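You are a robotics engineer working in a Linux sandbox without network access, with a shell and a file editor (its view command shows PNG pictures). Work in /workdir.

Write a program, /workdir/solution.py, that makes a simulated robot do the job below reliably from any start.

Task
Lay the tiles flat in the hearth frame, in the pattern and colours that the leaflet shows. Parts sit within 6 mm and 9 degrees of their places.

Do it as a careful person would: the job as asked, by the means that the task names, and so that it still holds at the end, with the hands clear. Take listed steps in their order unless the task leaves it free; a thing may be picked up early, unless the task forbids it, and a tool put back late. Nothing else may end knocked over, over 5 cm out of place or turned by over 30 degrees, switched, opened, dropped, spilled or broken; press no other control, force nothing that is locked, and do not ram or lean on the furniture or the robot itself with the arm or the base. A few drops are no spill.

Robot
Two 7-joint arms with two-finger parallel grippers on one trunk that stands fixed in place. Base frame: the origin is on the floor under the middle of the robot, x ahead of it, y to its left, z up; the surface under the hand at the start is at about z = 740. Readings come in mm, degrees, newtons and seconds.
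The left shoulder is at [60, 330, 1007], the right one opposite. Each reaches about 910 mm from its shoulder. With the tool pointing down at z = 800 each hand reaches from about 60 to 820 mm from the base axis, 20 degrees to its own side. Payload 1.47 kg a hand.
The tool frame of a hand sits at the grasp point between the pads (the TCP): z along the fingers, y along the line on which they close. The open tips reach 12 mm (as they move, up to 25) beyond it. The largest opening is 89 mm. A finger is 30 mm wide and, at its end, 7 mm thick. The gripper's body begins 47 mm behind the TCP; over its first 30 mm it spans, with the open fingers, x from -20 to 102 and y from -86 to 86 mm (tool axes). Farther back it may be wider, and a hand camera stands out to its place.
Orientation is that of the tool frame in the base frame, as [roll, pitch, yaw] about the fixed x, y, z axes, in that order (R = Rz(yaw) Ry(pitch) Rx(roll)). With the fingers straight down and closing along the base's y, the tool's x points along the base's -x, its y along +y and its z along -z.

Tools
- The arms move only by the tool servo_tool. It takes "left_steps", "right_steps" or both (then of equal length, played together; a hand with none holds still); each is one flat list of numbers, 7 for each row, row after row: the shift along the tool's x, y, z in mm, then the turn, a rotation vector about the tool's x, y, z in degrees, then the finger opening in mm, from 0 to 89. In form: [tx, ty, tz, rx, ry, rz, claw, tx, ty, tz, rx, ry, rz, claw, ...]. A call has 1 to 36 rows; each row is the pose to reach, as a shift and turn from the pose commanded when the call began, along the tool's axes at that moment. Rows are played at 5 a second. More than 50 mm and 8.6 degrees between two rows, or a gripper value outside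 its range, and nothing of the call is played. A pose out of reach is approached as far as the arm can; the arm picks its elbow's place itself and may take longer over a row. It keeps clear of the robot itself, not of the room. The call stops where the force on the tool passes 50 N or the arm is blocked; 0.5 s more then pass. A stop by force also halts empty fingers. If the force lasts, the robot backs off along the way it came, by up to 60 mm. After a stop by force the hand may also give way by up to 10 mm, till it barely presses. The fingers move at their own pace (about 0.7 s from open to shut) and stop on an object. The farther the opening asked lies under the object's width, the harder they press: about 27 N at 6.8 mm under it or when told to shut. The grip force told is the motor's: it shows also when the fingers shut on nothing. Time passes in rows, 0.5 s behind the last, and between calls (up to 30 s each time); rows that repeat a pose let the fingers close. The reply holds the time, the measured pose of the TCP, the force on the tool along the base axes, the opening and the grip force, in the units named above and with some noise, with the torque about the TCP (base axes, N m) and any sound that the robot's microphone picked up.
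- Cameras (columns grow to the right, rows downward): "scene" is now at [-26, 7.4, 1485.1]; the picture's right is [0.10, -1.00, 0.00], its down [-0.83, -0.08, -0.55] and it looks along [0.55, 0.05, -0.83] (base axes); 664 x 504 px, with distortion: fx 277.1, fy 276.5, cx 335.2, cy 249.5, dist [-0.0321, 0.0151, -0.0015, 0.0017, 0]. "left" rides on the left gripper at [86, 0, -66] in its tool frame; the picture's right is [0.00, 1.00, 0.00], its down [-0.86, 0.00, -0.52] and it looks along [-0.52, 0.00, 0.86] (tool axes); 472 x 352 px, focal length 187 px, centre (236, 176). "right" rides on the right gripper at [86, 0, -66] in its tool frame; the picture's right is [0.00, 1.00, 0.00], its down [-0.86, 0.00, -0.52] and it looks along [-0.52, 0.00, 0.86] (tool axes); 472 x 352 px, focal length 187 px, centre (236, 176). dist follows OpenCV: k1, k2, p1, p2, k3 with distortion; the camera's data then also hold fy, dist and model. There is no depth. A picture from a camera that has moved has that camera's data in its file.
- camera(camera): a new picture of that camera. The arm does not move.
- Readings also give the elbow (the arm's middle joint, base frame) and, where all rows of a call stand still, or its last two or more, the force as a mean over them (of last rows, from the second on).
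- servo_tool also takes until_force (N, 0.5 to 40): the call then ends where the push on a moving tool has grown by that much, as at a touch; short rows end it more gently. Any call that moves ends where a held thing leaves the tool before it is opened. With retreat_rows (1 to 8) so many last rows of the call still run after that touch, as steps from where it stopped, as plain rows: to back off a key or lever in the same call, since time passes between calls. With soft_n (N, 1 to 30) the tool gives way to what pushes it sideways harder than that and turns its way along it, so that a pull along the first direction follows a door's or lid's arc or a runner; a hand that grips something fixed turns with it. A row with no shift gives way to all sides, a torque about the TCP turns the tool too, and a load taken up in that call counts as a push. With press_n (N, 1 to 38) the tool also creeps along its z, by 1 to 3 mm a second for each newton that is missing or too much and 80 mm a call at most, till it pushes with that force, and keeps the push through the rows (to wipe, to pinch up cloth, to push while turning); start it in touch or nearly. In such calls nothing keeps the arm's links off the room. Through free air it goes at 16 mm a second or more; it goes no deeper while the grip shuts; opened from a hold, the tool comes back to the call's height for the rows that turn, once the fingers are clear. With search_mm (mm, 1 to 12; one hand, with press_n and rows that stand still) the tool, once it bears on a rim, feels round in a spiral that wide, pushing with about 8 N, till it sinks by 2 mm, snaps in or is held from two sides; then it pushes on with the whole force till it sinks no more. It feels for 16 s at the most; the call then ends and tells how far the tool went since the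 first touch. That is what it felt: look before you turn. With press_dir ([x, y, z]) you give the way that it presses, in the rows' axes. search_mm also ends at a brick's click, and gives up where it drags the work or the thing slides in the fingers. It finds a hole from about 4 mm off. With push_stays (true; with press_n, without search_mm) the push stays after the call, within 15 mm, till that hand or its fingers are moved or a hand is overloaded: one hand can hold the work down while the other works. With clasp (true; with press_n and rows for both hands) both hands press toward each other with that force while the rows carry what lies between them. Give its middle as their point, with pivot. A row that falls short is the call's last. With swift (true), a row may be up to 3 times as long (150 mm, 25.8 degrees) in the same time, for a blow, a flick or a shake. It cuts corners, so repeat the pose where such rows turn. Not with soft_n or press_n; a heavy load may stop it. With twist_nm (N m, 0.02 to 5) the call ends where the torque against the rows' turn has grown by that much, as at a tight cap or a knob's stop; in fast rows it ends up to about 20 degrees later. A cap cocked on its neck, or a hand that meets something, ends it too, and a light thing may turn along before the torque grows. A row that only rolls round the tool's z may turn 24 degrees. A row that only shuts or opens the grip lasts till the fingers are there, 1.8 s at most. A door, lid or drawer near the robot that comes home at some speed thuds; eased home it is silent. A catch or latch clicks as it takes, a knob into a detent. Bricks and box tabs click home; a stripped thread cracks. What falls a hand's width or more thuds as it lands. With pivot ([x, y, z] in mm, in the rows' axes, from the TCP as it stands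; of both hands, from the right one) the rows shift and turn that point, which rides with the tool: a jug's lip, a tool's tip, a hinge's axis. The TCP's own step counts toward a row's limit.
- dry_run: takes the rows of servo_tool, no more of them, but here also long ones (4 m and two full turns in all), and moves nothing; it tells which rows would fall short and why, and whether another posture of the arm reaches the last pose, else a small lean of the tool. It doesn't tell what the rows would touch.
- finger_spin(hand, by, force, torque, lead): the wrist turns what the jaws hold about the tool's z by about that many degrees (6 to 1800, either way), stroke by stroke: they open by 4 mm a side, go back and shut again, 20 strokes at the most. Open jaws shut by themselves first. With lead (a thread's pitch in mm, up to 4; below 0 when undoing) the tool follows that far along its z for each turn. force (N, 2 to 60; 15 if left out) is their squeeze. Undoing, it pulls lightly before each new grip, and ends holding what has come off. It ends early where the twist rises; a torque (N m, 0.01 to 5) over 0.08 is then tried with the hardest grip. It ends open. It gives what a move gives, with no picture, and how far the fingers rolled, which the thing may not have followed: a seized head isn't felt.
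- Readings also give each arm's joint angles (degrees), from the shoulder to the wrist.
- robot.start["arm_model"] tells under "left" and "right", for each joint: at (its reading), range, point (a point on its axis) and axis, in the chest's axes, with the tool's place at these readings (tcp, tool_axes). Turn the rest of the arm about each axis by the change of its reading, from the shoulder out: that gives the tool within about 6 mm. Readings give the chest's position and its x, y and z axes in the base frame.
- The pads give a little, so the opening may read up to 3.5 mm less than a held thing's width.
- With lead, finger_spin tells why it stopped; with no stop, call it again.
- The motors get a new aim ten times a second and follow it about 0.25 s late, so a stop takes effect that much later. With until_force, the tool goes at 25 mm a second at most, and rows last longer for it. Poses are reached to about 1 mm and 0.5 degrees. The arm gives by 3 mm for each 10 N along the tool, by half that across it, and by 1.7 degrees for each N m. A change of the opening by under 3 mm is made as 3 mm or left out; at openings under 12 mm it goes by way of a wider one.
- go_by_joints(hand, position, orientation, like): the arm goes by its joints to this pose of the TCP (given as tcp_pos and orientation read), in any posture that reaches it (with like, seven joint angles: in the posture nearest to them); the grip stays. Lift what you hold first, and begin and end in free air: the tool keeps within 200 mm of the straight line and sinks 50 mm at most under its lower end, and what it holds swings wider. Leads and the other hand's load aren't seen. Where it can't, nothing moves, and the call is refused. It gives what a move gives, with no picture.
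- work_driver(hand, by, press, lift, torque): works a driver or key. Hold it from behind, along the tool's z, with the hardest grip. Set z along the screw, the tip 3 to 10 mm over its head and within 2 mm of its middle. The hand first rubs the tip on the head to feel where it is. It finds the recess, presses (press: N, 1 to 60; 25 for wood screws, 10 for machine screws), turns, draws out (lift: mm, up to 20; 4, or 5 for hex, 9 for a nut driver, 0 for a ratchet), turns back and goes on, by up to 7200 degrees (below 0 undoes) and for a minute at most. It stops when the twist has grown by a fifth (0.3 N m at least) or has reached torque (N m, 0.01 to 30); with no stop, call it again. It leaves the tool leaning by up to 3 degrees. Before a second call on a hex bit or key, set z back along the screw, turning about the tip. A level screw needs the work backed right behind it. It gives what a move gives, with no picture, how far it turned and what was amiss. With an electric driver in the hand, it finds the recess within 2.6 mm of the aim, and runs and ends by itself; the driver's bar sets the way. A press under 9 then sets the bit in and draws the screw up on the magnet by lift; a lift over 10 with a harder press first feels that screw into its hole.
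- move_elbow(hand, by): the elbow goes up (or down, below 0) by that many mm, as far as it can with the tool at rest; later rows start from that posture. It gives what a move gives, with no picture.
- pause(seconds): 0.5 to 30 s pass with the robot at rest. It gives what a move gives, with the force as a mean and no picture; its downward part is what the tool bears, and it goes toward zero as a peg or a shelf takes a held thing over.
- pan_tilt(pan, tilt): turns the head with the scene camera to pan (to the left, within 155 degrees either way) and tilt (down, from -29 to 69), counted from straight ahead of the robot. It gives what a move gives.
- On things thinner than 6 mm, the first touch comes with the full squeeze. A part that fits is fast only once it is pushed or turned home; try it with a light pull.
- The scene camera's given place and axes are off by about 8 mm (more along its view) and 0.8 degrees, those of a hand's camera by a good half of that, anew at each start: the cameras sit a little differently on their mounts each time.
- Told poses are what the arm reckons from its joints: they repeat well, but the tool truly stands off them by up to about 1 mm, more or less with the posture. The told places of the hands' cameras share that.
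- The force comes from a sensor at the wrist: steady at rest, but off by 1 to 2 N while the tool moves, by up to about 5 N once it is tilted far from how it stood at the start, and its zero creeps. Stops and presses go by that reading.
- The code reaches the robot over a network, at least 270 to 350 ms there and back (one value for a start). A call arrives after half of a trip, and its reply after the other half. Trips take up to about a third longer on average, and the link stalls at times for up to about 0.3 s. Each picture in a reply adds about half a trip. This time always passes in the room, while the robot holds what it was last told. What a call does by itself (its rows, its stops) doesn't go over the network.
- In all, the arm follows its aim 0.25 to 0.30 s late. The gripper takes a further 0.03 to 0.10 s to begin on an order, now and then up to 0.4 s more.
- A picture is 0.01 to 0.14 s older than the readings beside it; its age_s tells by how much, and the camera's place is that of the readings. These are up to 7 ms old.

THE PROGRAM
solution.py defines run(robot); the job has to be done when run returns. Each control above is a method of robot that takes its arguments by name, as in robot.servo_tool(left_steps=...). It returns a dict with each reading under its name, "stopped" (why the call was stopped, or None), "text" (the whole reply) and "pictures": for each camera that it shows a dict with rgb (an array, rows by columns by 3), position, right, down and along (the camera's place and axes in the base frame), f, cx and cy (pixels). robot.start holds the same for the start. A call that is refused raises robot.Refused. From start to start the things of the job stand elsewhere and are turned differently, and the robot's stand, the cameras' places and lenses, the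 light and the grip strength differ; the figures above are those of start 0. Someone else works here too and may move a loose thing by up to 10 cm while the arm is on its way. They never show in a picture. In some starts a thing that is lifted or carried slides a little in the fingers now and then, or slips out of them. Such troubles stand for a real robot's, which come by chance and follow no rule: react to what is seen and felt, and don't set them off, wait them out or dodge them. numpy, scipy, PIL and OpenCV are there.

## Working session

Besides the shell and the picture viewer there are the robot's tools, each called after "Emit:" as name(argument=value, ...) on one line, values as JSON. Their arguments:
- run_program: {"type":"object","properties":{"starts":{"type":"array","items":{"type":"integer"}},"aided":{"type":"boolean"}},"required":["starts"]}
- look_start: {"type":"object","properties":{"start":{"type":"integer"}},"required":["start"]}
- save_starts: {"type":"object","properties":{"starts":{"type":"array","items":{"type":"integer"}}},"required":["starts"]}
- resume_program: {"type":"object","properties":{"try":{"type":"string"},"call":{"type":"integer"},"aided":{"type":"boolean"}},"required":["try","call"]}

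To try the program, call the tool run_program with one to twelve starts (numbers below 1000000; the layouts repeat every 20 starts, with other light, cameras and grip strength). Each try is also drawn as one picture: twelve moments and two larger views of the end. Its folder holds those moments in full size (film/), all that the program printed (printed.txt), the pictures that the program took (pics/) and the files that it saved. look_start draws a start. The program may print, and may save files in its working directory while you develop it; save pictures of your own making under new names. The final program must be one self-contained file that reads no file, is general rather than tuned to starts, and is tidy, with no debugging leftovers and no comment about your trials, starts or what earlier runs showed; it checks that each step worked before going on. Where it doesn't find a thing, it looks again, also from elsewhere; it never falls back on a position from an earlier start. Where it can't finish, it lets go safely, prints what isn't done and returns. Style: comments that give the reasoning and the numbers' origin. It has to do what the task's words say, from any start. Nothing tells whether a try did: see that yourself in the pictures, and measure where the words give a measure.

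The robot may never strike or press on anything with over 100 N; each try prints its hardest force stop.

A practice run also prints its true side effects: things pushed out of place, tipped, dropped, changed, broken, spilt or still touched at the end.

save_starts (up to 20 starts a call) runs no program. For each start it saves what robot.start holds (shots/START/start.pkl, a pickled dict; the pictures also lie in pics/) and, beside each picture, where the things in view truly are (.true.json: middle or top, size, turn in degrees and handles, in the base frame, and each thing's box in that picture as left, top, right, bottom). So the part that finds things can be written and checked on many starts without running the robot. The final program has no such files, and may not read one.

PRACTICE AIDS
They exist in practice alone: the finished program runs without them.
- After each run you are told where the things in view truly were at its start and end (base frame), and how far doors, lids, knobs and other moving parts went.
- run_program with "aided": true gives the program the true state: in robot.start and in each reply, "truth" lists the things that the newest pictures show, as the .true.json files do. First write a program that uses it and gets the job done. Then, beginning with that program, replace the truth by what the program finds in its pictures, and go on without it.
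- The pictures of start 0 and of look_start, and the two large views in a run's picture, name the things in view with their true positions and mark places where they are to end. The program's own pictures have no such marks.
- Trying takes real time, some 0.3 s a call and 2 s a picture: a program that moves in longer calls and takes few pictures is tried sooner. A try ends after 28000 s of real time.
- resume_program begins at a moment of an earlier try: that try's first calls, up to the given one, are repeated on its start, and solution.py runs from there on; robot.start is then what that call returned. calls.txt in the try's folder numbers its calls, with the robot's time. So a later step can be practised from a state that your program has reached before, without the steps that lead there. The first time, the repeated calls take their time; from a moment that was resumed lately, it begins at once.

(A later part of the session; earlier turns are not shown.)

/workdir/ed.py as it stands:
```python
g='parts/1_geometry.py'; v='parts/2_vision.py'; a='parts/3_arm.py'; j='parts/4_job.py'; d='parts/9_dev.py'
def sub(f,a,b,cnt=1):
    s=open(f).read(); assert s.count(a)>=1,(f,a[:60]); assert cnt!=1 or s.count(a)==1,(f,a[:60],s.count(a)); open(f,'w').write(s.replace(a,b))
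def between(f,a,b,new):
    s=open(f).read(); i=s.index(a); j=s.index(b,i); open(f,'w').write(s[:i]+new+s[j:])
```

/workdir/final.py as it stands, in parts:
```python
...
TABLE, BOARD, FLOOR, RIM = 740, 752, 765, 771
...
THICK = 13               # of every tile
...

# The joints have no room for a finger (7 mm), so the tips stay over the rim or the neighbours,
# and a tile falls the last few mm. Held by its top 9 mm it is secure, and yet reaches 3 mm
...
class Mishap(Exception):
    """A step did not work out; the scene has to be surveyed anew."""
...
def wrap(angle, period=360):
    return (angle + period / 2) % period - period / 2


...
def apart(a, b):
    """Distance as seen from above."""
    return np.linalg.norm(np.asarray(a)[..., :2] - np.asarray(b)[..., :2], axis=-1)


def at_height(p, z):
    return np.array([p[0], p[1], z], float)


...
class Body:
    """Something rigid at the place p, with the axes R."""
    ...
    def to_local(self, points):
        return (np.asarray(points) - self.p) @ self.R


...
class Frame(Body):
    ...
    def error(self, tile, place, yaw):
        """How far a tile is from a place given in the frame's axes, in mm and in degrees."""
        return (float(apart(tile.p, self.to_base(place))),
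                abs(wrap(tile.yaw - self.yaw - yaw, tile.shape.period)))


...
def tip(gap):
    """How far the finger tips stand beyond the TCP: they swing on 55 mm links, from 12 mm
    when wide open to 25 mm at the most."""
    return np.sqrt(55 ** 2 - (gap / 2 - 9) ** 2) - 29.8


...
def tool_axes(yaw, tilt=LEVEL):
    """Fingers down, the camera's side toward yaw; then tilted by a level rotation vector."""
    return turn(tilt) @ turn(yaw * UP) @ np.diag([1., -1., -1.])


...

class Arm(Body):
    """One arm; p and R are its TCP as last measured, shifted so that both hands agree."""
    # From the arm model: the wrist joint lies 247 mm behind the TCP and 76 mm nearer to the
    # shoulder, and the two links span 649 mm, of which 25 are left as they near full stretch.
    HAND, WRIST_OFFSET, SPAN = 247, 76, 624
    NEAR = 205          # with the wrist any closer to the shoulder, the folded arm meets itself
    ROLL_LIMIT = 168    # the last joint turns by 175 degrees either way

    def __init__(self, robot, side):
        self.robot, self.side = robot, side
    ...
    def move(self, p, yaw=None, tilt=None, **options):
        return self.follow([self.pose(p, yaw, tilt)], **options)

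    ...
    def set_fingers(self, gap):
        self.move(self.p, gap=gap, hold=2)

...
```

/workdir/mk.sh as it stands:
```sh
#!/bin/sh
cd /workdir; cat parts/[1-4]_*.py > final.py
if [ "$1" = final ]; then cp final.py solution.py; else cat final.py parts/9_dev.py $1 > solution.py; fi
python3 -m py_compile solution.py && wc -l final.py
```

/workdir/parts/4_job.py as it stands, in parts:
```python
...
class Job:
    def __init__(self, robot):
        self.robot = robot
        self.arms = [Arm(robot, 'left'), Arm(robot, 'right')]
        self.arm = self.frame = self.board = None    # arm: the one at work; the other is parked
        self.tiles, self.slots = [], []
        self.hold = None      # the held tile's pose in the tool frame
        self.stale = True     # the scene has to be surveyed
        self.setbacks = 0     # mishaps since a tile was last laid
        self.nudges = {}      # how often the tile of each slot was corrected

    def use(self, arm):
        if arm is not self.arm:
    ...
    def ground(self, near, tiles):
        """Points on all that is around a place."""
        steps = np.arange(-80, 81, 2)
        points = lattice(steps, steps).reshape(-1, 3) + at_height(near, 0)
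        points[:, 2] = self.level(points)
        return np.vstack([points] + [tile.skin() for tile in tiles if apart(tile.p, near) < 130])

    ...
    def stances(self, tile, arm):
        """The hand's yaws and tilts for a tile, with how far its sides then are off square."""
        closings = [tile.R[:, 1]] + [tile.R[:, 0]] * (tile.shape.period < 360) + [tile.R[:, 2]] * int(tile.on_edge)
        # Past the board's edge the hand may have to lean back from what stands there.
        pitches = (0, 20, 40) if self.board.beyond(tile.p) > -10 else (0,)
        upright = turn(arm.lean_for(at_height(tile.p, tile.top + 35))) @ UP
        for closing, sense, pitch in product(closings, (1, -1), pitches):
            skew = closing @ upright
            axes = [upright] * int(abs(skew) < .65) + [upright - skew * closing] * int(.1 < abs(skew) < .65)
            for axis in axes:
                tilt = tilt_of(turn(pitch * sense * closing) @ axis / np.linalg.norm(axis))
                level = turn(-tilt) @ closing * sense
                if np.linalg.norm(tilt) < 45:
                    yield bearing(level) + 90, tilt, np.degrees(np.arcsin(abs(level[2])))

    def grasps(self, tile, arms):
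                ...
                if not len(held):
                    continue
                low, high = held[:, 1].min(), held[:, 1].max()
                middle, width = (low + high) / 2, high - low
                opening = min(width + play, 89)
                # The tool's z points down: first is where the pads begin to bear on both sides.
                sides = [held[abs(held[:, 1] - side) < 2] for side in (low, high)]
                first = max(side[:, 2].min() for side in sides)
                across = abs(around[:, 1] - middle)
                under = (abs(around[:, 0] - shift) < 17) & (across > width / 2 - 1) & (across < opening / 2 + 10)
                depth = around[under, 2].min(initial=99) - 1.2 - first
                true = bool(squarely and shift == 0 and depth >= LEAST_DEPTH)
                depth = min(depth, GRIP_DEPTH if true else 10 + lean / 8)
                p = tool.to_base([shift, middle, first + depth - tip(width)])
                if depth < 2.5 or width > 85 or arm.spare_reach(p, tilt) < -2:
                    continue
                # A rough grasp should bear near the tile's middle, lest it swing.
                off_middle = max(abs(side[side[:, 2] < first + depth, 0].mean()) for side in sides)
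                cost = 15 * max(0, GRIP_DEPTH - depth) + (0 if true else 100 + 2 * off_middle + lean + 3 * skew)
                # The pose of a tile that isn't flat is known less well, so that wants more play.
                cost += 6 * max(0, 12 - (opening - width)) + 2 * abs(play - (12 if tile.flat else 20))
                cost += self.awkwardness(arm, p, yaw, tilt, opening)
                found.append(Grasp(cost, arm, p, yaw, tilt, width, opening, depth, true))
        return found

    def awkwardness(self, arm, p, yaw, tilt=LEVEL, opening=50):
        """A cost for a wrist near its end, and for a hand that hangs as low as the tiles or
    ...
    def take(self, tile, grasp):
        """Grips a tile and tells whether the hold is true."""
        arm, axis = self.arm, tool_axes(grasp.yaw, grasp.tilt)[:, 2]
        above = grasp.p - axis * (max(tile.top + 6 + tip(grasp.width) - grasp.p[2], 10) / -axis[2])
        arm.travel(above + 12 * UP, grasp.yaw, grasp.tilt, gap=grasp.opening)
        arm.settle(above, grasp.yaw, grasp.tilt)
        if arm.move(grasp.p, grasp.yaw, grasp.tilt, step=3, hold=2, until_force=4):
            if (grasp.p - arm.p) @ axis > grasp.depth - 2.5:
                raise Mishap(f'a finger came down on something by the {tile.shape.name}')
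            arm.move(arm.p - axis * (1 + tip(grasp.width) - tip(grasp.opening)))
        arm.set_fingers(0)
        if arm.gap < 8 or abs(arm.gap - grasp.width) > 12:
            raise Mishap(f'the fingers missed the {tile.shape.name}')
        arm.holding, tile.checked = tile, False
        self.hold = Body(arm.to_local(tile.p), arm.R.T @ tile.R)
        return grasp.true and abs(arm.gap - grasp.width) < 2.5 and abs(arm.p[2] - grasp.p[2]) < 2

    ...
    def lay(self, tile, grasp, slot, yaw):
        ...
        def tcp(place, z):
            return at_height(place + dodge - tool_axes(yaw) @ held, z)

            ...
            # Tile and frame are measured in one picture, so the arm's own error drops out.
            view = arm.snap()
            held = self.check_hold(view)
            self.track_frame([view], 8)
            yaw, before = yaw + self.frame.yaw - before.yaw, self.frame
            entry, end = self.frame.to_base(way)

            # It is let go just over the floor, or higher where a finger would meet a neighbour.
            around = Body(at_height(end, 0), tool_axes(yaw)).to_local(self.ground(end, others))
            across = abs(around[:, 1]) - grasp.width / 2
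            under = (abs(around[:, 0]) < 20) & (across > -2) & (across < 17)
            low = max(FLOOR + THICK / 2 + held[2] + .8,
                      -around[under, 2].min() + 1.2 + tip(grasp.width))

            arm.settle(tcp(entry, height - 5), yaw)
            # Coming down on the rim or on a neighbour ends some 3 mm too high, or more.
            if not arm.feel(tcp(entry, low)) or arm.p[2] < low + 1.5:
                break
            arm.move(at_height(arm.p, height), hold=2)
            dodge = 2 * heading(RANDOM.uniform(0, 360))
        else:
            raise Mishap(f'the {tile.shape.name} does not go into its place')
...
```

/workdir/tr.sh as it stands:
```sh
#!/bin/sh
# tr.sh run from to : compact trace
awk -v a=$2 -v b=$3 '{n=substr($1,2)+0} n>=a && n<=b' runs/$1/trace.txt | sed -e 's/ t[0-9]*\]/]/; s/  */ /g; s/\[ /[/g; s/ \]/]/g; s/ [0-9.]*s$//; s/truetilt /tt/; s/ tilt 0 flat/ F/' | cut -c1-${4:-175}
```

```bash
cd /workdir && python3 - <<'E'
from ed import *
sub(a,'''class Arm(Body):
    """One arm;''','''def tip_room(points, width, opening):
    """How deep the finger tips may go among points, which are given in the tool's axes from
    between the pads, with the fingers anywhere from width to opening apart.

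    A finger is 30 mm wide. With its pad it is 9 mm thick at its end, and 15 mm from 7 mm up.
    To that come 3 mm at the sides for the measuring, and 1.2 mm below for the arm's error.
    """
    across = abs(points[:, 1])
    under = (abs(points[:, 0]) < 18) & (across > width / 2 - 1) & (across < opening / 2 + 18)
    return (points[under, 2] + 7 * (across[under] > opening / 2 + 12)).min(initial=99) - 1.2


class Arm(Body):
    """One arm;''')
sub(j,'''                across = abs(around[:, 1] - middle)
                under = (abs(around[:, 0] - shift) < 17) & (across > width / 2 - 1) & (across < opening / 2 + 10)
                depth = around[under, 2].min(initial=99) - 1.2 - first
''','''                if max(abs(side[:, 0] - shift).min() for side in sides) > 10:
                    continue    # a pad would bear with its very edge
                depth = tip_room(around - [shift, middle, first], width, opening)
''')
sub(j,'''                cost += self.awkwardness(arm, p, yaw, tilt, opening)
''','''                cost += self.awkwardness(arm, p, yaw, tilt, opening)
                cost += 200 * sum(apart(p, old.p) < 10 and abs(wrap(yaw - old.yaw, 180)) < 15
                                  for old in self.failed)
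''')
sub(j,'''        closings = [tile.R[:, 1]] + [tile.R[:, 0]] * (tile.shape.period < 360) + [tile.R[:, 2]] * int(tile.on_edge)
''','''        closings = tile.R.T[:3 if tile.on_edge else 2]
''')
sub(j,'''        self.nudges = {}      # how often the tile of each slot was corrected
''','''        self.nudges = {}      # how often the tile of each slot was corrected
        self.failed = []      # the grasps that did not get hold of their tile
''')
sub(j,'''        if arm.move(grasp.p, grasp.yaw, grasp.tilt, step=3, hold=2, until_force=4):
            if (grasp.p - arm.p) @ axis > grasp.depth - 2.5:
                raise Mishap(f'a finger came down on something by the {tile.shape.name}')
            arm.move(arm.p - axis * (1 + tip(grasp.width) - tip(grasp.opening)))
        arm.set_fingers(0)
        if arm.gap < 8 or abs(arm.gap - grasp.width) > 12:
            raise Mishap(f'the fingers missed the {tile.shape.name}')
''','''        self.failed.append(grasp)
        if arm.move(grasp.p, grasp.yaw, grasp.tilt, step=3, hold=2, until_force=4):
            # The tips swing down as they shut, so they have to back off from what they touch.
            higher = arm.p - axis * (1 + tip(grasp.width) - tip(grasp.opening))
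            if (grasp.p - higher) @ axis > grasp.depth - 2.5:
                raise Mishap(f'a finger came down on something by the {tile.shape.name}')
            arm.move(higher)
        arm.set_fingers(0)
        if arm.gap < 8 or abs(arm.gap - grasp.width) > 12:
            raise Mishap(f'the fingers missed the {tile.shape.name}')
        self.failed.pop()
''')
sub(j,'''            around = Body(at_height(end, 0), tool_axes(yaw)).to_local(self.ground(end, others))
            across = abs(around[:, 1]) - grasp.width / 2
            under = (abs(around[:, 0]) < 20) & (across > -2) & (across < 17)
            low = max(FLOOR + THICK / 2 + held[2] + .8,
                      -around[under, 2].min() + 1.2 + tip(grasp.width))
''','''            around = Body(tcp(end, FLOOR), tool_axes(yaw)).to_local(self.ground(end, others))
            low = FLOOR + max(THICK / 2 + held[2] + .8,
                              tip(grasp.width) - tip_room(around, grasp.width, grasp.width + 10))
''')
sub(g,"# The joints have no room for a finger (7 mm), so","# The joints have no room for a finger, so")
E
./mk.sh; cat pl2.py; python3 pl2.py 017_start14 186 195 3; python3 pl2.py 017_start14 285 295 3;  python3 pl2.py 017_start9 272 280 4; python3 pl2.py 017_start9 376 385 4; python3 pl2.py 017_start5 58 62 4
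```

```text
1556 final.py
from ev_l import *
import types
# planner check on recorded close looks
def fake(side):
    st={f'{side}_tcp_pos':[400,100,900],f'{side}_orientation':[180,0,0],f'{side}_finger_gap':88,f'{side}_joint angles':[0]*7}
    return Arm(types.SimpleNamespace(start=st),side)
run=sys.argv[1]; R=Rec(run); lo,hi=map(int,sys.argv[2:4]); seen=set()
for r in R.rec:
    if r['kind']!='locate' or len(r['views'])>4 or not lo<=r['n']<=hi: continue
    t=T(r['out']); job=Job.__new__(Job); job.frame=Frame(*r['frame']); job.board=board(r)
    key=tuple((t.p/10).round())
    if job.frame.ring(t.p)<82 or key in seen: continue
    seen.add(key)
    job.tiles=[T(o) for o in r['others']]+[t]; job.arms=[fake('left'),fake('right')]; t0=time.time()
    G=sorted(job.grasps(t,job.arms),key=lambda g:g.cost)
    print(r['n'],t.colour,t.p,'tilt',round(np.linalg.norm(t.tilt)),t.flat,'beyond',job.board.beyond(t.p).round(),len(G),f'{time.time()-t0:.2f}s')
    for g in G[:int(sys.argv[4])]: print('    ',g.arm.side,f'{g.cost:.0f}',g.p-t.p,f'yaw {g.yaw:.0f}',g.tilt[:2],f'w {g.width:.1f} open {g.opening:.0f} depth {g.depth:.1f}',g.true)Traceback (most recent call last):
  File "/workdir/pl2.py", line 15, in <module>
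    G=sorted(job.grasps(t,job.arms),key=lambda g:g.cost)
             ~~~~~~~~~~^^^^^^^^^^^^
  File "/workdir/final.py", line 1172, in grasps
    for old in self.failed)
               ^^^^^^^^^^^
AttributeError: 'Job' object has no attribute 'failed'
Traceback (most recent call last):
  File "/workdir/pl2.py", line 15, in <module>
    G=sorted(job.grasps(t,job.arms),key=lambda g:g.cost)
             ~~~~~~~~~~^^^^^^^^^^^^
  File "/workdir/final.py", line 1172, in grasps
    for old in self.failed)
               ^^^^^^^^^^^
AttributeError: 'Job' object has no attribute 'failed'
Traceback (most recent call last):
  File "/workdir/pl2.py", line 15, in <module>
    G=sorted(job.grasps(t,job.arms),key=lambda g:g.cost)
             ~~~~~~~~~~^^^^^^^^^^^^
  File "/workdir/final.py", line 1172, in grasps
    for old in self.failed)
               ^^^^^^^^^^^
AttributeError: 'Job' object has no attribute 'failed'
Traceback (most recent call last):
  File "/workdir/pl2.py", line 15, in <module>
    G=sorted(job.grasps(t,job.arms),key=lambda g:g.cost)
             ~~~~~~~~~~^^^^^^^^^^^^
  File "/workdir/final.py", line 1172, in grasps
    for old in self.failed)
               ^^^^^^^^^^^
AttributeError: 'Job' object has no attribute 'failed'
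Traceback (most recent call last):
  File "/workdir/pl2.py", line 15, in <module>
    G=sorted(job.grasps(t,job.arms),key=lambda g:g.cost)
             ~~~~~~~~~~^^^^^^^^^^^^
  File "/workdir/final.py", line 1172, in grasps
    for old in self.failed)
               ^^^^^^^^^^^
AttributeError: 'Job' object has no attribute 'failed'
```

```bash
cd /workdir && sed -i 's/job=Job.__new__(Job);/job=Job.__new__(Job); job.failed=[];/' pl2.py; python3 pl2.py 017_start14 186 195 3; python3 pl2.py 017_start14 285 295 3;  python3 pl2.py 017_start9 272 280 4; python3 pl2.py 017_start9 376 385 4; python3 pl2.py 017_start5 58 62 4; for s in 10 11 4; do python3 pl2.py 017_start$s 0 999 1 | paste - - | cut -c1-200; done
```

```text
191 red [451.  227.1 758.5] tilt 0 True beyond -121.0 48 0.05s
     left 118 [ 0.   0.  12.1] yaw 84 [0. 0.] w 80.0 open 89 depth 10.0 False
     right 118 [ 0.   0.  12.1] yaw 84 [0. 0.] w 80.0 open 89 depth 10.0 False
     left 118 [ 0.   0.  12.1] yaw 264 [0. 0.] w 80.0 open 89 depth 10.0 False
290 red [452.1 224.1 758.5] tilt 0 True beyond -122.0 48 0.06s
     left 118 [ 0.   0.  12.1] yaw 85 [0. 0.] w 80.0 open 89 depth 10.0 False
     left 118 [ 0.   0.  12.1] yaw 265 [0. 0.] w 80.0 open 89 depth 10.0 False
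     right 118 [ 0.   0.  12.1] yaw 85 [0. 0.] w 80.0 open 89 depth 10.0 False
276 cream [389.8 -41.9 758.5] tilt 0 True beyond -109.0 28 0.05s
     left 127 [-1.9 -7.8 18.7] yaw 76 [0. 0.] w 54.0 open 66 depth 10.0 False
     left 127 [ -3.8 -15.6  18.7] yaw 76 [0. 0.] w 54.0 open 66 depth 10.0 False
     left 127 [-1.9 -7.8 18.7] yaw 256 [0. 0.] w 54.0 open 66 depth 10.0 False
     left 127 [ -3.8 -15.6  18.7] yaw 256 [0. 0.] w 54.0 open 66 depth 10.0 False
380 cream [393.  -34.9 758.5] tilt 0 True beyond -113.0 24 0.05s
     left 127 [-2.2 -7.7 18.7] yaw 74 [0. 0.] w 54.0 open 66 depth 10.0 False
     left 127 [ -4.5 -15.4  18.7] yaw 74 [0. 0.] w 54.0 open 66 depth 10.0 False
     right 127 [-2.2 -7.7 18.7] yaw 74 [0. 0.] w 54.0 open 66 depth 10.0 False
     right 127 [ -4.5 -15.4  18.7] yaw 74 [0. 0.] w 54.0 open 66 depth 10.0 False
61 black [500.2 125.  758.5] tilt 0 True beyond -138.0 52 0.05s
     left 0 [ 0.   0.  21.7] yaw 84 [0. 0.] w 39.0 open 51 depth 9.0 True
     left 0 [ 0.   0.  21.7] yaw 264 [0. 0.] w 39.0 open 51 depth 9.0 True
     right 0 [ 0.   0.  21.7] yaw 84 [0. 0.] w 39.0 open 51 depth 9.0 True
     right 2 [ 0.   0.  21.7] yaw 264 [0. 0.] w 39.0 open 51 depth 9.0 True
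61 black [484.4  36.9 758.5] tilt 0 True beyond -119.0 120 0.09s	     left 0 [ 0.   0.  21.7] yaw -85 [0. 0.] w 39.0 open 51 depth 9.0 True
92 black [338.1  47.6 758.5] tilt 0 True beyond -59.0 88 0.06s	     left 0 [ 0.   0.  21.7] yaw 31 [0. 0.] w 39.0 open 51 depth 9.0 True
113 black [339.6 -38.4 758.5] tilt 0 True beyond -44.0 120 0.06s	     left 4 [ 0.   0.  21.7] yaw 86 [0. 0.] w 39.0 open 51 depth 9.0 True
132 black [484.1 -38.4 758.5] tilt 0 True beyond -44.0 120 0.07s	     left 2 [ 0.   0.  21.7] yaw 88 [0. 0.] w 39.0 open 51 depth 9.0 True
152 red [378.1 362.7 758.5] tilt 0 True beyond -98.0 90 0.10s	     left 0 [ 0.   0.  21.7] yaw 34 [0. 0.] w 39.0 open 51 depth 9.0 True
171 red [297.4 263.2 758.5] tilt 0 True beyond -18.0 100 0.06s	     left 128 [ 0.   0.  12.1] yaw -5 [0. 0.] w 80.0 open 89 depth 10.0 False
190 red [530.9 443.4 758.5] tilt 0 True beyond -18.0 60 0.06s	     left 129 [ 0.   0.  12.1] yaw 256 [0. 0.] w 80.0 open 89 depth 10.0 False
211 red [361.1 472.2 755.3] tilt 19 False beyond 14.0 222 0.13s	     left 182 [ 4.9 -5.6 20.7] yaw 111 [34.7 20.7] w 80.0 open 89 depth 15.1 False
215 red [361.  472.2 754.6] tilt 15 False beyond 14.0 156 0.10s	     left 262 [-1.6  3.7 20.2] yaw 110 [37.  14.7] w 82.0 open 89 depth 6.2 False
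229 red [361.5 390.2 758.5] tilt 0 True beyond -72.0 66 0.04s	     left 0 [ 0.   0.  21.7] yaw 3 [0. 0.] w 39.0 open 51 depth 9.0 True
251 cream [421.8  28.  758.5] tilt 0 True beyond -110.0 60 0.02s	     left 0 [ 0.   0.  22.5] yaw 50 [0. 0.] w 27.4 open 39 depth 9.0 True
274 cream [602.4 363.  758.5] tilt 0 True beyond -69.0 30 0.03s	     left 0 [ 0.   0.  22.5] yaw 254 [0. 0.] w 27.4 open 39 depth 9.0 True
296 cream [420.3 -48.5 758.5] tilt 0 True beyond -34.0 60 0.02s	     left 9 [ 0.   0.  22.5] yaw 43 [0. 0.] w 27.4 open 39 depth 9.0 True
315 cream [565.3 -48.5 758.5] tilt 0 True beyond -34.0 60 0.02s	     left 9 [ 0.   0.  22.5] yaw 41 [0. 0.] w 27.4 open 39 depth 9.0 True
336 blue [610.   52.4 758.5] tilt 0 True beyond -61.0 120 0.03s	     left 2 [ 0.   0.  19.3] yaw 221 [0. 0.] w 56.0 open 68 depth 9.0 True
61 black [483.3 -62.2 758.5] tilt 0 True beyond -119.0 120 0.07s	     left 0 [ 0.   0.  21.7] yaw -85 [0. 0.] w 39.0 open 51 depth 9.0 True
93 black [371.6 -57.3 758.5] tilt 0 True beyond -93.0 96 0.06s	     left 0 [ 0.   0.  21.7] yaw 40 [0. 0.] w 39.0 open 51 depth 9.0 True
112 black [ 338.4 -137.4  758.5] tilt 0 True beyond -44.0 120 0.06s	     right 4 [ 0.   0.  21.7] yaw 85 [0. 0.] w 39.0 open 51 depth 9.0 True
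144 black [ 483.3 -137.3  758.5] tilt 0 True beyond -44.0 120 0.07s	     left 2 [ 0.   0.  21.7] yaw 88 [0. 0.] w 39.0 open 51 depth 9.0 True
178 red [580.6 246.1 758.5] tilt 0 True beyond -90.0 78 0.08s	     left 3 [ 0.   0.  21.7] yaw -37 [0. 0.] w 39.0 open 51 depth 9.0 True
199 red [340.6 260.8 758.5] tilt 0 True beyond -62.0 120 0.06s	     left 3 [ 0.   0.  21.7] yaw 62 [0. 0.] w 39.0 open 51 depth 9.0 True
218 red [595.5 355.1 758.5] tilt 0 True beyond -8.0 168 0.17s	     left 13 [ 0.   0.  21.7] yaw 265 [0. 0.] w 39.0 open 51 depth 9.0 True
237 red [436.6 375.7 755.3] tilt 11 False beyond 17.0 173 0.19s	     left 260 [ 20.2 -17.1  26.2] yaw 137 [13.2 14.9] w 41.4 open 53 depth 9.3 False
254 red [434.  290.5 758.5] tilt 0 True beyond -72.0 114 0.07s	     left 0 [ 0.   0.  21.7] yaw -59 [0. 0.] w 39.0 open 51 depth 9.0 True
274 cream [593.4 -73.8 758.5] tilt 0 True beyond -77.0 52 0.04s	     left 0 [ 0.   0.  22.5] yaw 227 [0. 0.] w 27.4 open 39 depth 9.0 True
293 cream [ 419.3 -147.1  758.5] tilt 0 True beyond -34.0 60 0.04s	     left 9 [ 0.   0.  22.5] yaw 43 [0. 0.] w 27.4 open 39 depth 9.0 True
313 cream [298.4  55.6 758.5] tilt 0 True beyond -20.0 36 0.04s	     left 10 [ 0.   0.  22.5] yaw -21 [0. 0.] w 27.4 open 39 depth 9.0 True
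332 cream [ 563.8 -147.7  758.5] tilt 0 True beyond -33.0 60 0.04s	     left 9 [ 0.   0.  22.5] yaw 41 [0. 0.] w 27.4 open 39 depth 9.0 True
352 blue [598.1  40.7 758.5] tilt 0 True beyond -72.0 120 0.08s	     left 2 [ 0.   0.  19.3] yaw 90 [0. 0.] w 56.0 open 68 depth 9.0 True
61 black [585.9 -13.  758.5] tilt 0 True beyond -119.0 120 0.08s	     left 0 [ 0.   0.  21.7] yaw -85 [0. 0.] w 39.0 open 51 depth 9.0 True
82 black [446.4 297.8 758.5] tilt 0 True beyond -65.0 92 0.08s	     left 0 [ 0.   0.  21.7] yaw -18 [0. 0.] w 39.0 open 51 depth 9.0 True
103 black [585.8 -88.3 758.5] tilt 0 True beyond -44.0 120 0.06s	     left 2 [ 0.   0.  21.7] yaw 88 [0. 0.] w 39.0 open 51 depth 9.0 True
124 black [397.9 -88.5 758.5] tilt 0 True beyond -13.0 120 0.06s	     left 13 [ 0.   0.  21.7] yaw 25 [0. 0.] w 39.0 open 51 depth 9.0 True
144 red [573.2 319.1 758.5] tilt 0 True beyond -93.0 60 0.08s	     left 0 [ 0.   0.  21.7] yaw 261 [0. 0.] w 39.0 open 51 depth 9.0 True
165 red [696.2 266.6 758.5] tilt 0 True beyond -77.0 60 0.09s	     left 10 [ 0.   0.  21.7] yaw 14 [0. 0.] w 39.0 open 51 depth 9.0 True
186 red [673.4 356.9 758.5] tilt 0 True beyond -55.0 60 0.06s	     left 6 [ 0.   0.  21.7] yaw 221 [0. 0.] w 39.0 open 51 depth 9.0 True
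206 red [453.9 380.5 758.5] tilt 0 True beyond -31.0 60 0.07s	     left 13 [ 0.   0.  21.7] yaw 20 [0. 0.] w 39.0 open 51 depth 9.0 True
227 cream [668.3 -22.2 758.5] tilt 0 True beyond -105.0 56 0.05s	     right 0 [ 0.   0.  22.5] yaw 48 [0. 0.] w 27.4 open 39 depth 9.0 True
247 cream [695.  -84.3 758.5] tilt 0 True beyond -48.0 44 0.04s	     right 6 [ 0.   0.  22.5] yaw -18 [0. 0.] w 27.4 open 39 depth 9.0 True
268 cream [523.3 -21.9 758.5] tilt 0 True beyond -110.0 60 0.05s	     left 0 [ 0.   0.  22.5] yaw 50 [0. 0.] w 27.4 open 39 depth 9.0 True
290 cream [522.4 -98.1 758.5] tilt 0 True beyond -34.0 60 0.04s	     left 9 [ 0.   0.  22.5] yaw 43 [0. 0.] w 27.4 open 39 depth 9.0 True
312 blue [699.5  74.8 758.5] tilt 0 True beyond -74.0 74 0.08s	     left 0 [ 0.   0.  19.3] yaw 215 [0. 0.] w 56.0 open 68 depth 9.0 True
```

```bash
cd /workdir && ./tr.sh 017_start10 167 215 200 | grep -v hearth;  python3 pl2.py 017_start10 170 191 12
```

```text
[167] locate 2 red [439.9 251.2 771.5] yaw -0.1 F ov 0.96 cert 1.40 flat 1.70 free +0.02 (tilt 2 dz 1.0) | err [-1.1 -0.8 0.] -0.1 tt0
[167] SEAT red [0. 0.4] [0.4 0.1]
[167] HANDLE red [296.5 263.9 758.5] yaw 85.2 F 3 J [-24 -2 36 145 2 37 10]
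[171] locate 2 red [297.4 263.2 758.5] yaw 85.3 F ov 0.94 cert 1.33 flat 1.66 free +0.00 (tilt 0 dz 0.0) | err [-0.6 -0.8 0.] 0.3 tt0
[171] take left cost 170 [297.4 263.2 780.2] yaw 265 twist -79 [0. 0.] w 39.0 open 45 depth 9.0 True
[175] taken True gap 38.8 off [0.4 -0.1 0.2]
[175] lay [-62. 0.] yaw 270
[177] hold [-0.8 1.1 -0.5] pitch 0.1 score 1.14 cert 1.17 gap 38.8 | err [-1.4 -0.2 0.3] -0.1 tt0
[179] feel False [0. 0.4 -0.2]
[186] locate 2 red [377.7 189.4 771.5] yaw 89.5 F ov 0.96 cert 1.48 flat 1.73 free +0.04 (tilt 1 dz 0.8) | err [-1.3 -0.6 0.] -0.5 tt0
[186] SEAT red [0.2 -0.1] [0.2 0.3]
[186] HANDLE red [530.3 444.3 758.5] yaw -14.3 F 2 J [0 -10 25 153 6 36 -71]
[190] locate 2 red [530.9 443.4 758.5] yaw -14.2 F ov 0.95 cert 1.18 flat 1.58 free +0.00 (tilt 1 dz 0.1) | err [-0.1 -0.6 0.] -0.2 tt0
[190] take left cost 197 [530.9 443.4 780.2] yaw -14 twist -28 [0. 0.] w 39.0 open 45 depth 9.0 True
[196] taken True gap 38.8 off [0.6 0.3 0.6]
[196] lay [62. 0.] yaw -90
[198] hold [0.9 0.8 0.] pitch 1.2 score 1.26 cert 1.26 gap 38.8 | err [-0.4 0.4 -0.6] -0.1 tt0
[200] feel False [-0.1 0.1 0.2]
[207] locate 2 red [501. 188.7 771.5] yaw -90.0 F ov 0.97 cert 1.42 flat 1.71 free +0.04 (tilt 1 dz 1.2) | err [-1. -0.3 0.] 0.0 tt0
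[207] SEAT red [0.5 -1.] [1.1 0.]
[207] HANDLE red [361.1 472.5 755.5] yaw 23.6 tilt 17 ODD 1 J [-13 12 31 129 -10 41 -65]
[211] locate 2 red [361.1 472.2 755.3] yaw 23.3 tilt 19 ODD ov 0.96 cert 1.22 flat 1.45 free +0.18 (tilt 19 dz -3.2) | err [-0.9 -0.8 -0.2] -0.7 tt16
[215] locate 4 red [361. 472.2 754.6] yaw 23.6 tilt 15 ODD ov 0.97 cert 1.24 flat 1.45 free +0.17 (tilt 15 dz -3.9) | err [-1. -0.8 -0.9] -0.4 tt16
[215] take left cost 247 [359.2 476.4 774.1] yaw 110 twist 84 [37. 15.] w 82.0 open 89 depth 7.1 False
171 red [297.4 263.2 758.5] tilt 0 True beyond -18.0 100 0.07s
     left 128 [ 0.   0.  12.1] yaw -5 [0. 0.] w 80.0 open 89 depth 10.0 False
     right 128 [ 0.   0.  12.1] yaw -5 [0. 0.] w 80.0 open 89 depth 10.0 False
     left 141 [ 8.  -0.7 12.1] yaw -5 [0. 0.] w 80.0 open 89 depth 10.0 False
     right 141 [ 8.  -0.7 12.1] yaw -5 [0. 0.] w 80.0 open 89 depth 10.0 False
     left 144 [ 0.   0.  12.1] yaw -5 [0. 0.] w 80.0 open 89 depth 10.0 False
     right 144 [ 0.   0.  12.1] yaw -5 [0. 0.] w 80.0 open 89 depth 10.0 False
     left 146 [-8.   0.7 12.1] yaw -5 [0. 0.] w 80.0 open 89 depth 10.0 False
     right 146 [-8.   0.7 12.1] yaw -5 [0. 0.] w 80.0 open 89 depth 10.0 False
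     left 146 [15.9 -1.3 12.1] yaw -5 [0. 0.] w 80.0 open 89 depth 10.0 False
     right 146 [15.9 -1.3 12.1] yaw -5 [0. 0.] w 80.0 open 89 depth 10.0 False
     left 156 [-15.9   1.3  12.1] yaw -5 [0. 0.] w 80.0 open 89 depth 10.0 False
     right 156 [-15.9   1.3  12.1] yaw -5 [0. 0.] w 80.0 open 89 depth 10.0 False
190 red [530.9 443.4 758.5] tilt 0 True beyond -18.0 60 0.07s
     left 129 [ 0.   0.  12.1] yaw 256 [0. 0.] w 80.0 open 89 depth 10.0 False
     left 142 [-2.  -7.8 12.1] yaw 256 [0. 0.] w 80.0 open 89 depth 10.0 False
     left 145 [ 0.   0.  12.1] yaw 256 [0. 0.] w 80.0 open 89 depth 10.0 False
     left 146 [ 2.   7.8 12.1] yaw 256 [0. 0.] w 80.0 open 89 depth 10.0 False
     left 147 [ -3.9 -15.5  12.1] yaw 256 [0. 0.] w 80.0 open 89 depth 10.0 False
     left 158 [-2.  -7.8 12.1] yaw 256 [0. 0.] w 80.0 open 89 depth 10.0 False
     left 159 [ 0.   0.  12.1] yaw 256 [0. 0.] w 80.0 open 86 depth 10.0 False
     left 162 [ 2.   7.8 12.1] yaw 256 [0. 0.] w 80.0 open 89 depth 10.0 False
     left 163 [ -3.9 -15.5  12.1] yaw 256 [0. 0.] w 80.0 open 89 depth 10.0 False
     left 172 [-2.  -7.8 12.1] yaw 256 [0. 0.] w 80.0 open 86 depth 10.0 False
     left 176 [ 2.   7.8 12.1] yaw 256 [0. 0.] w 80.0 open 86 depth 10.0 False
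     left 177 [ -3.9 -15.5  12.1] yaw 256 [0. 0.] w 80.0 open 86 depth 10.0 False
```

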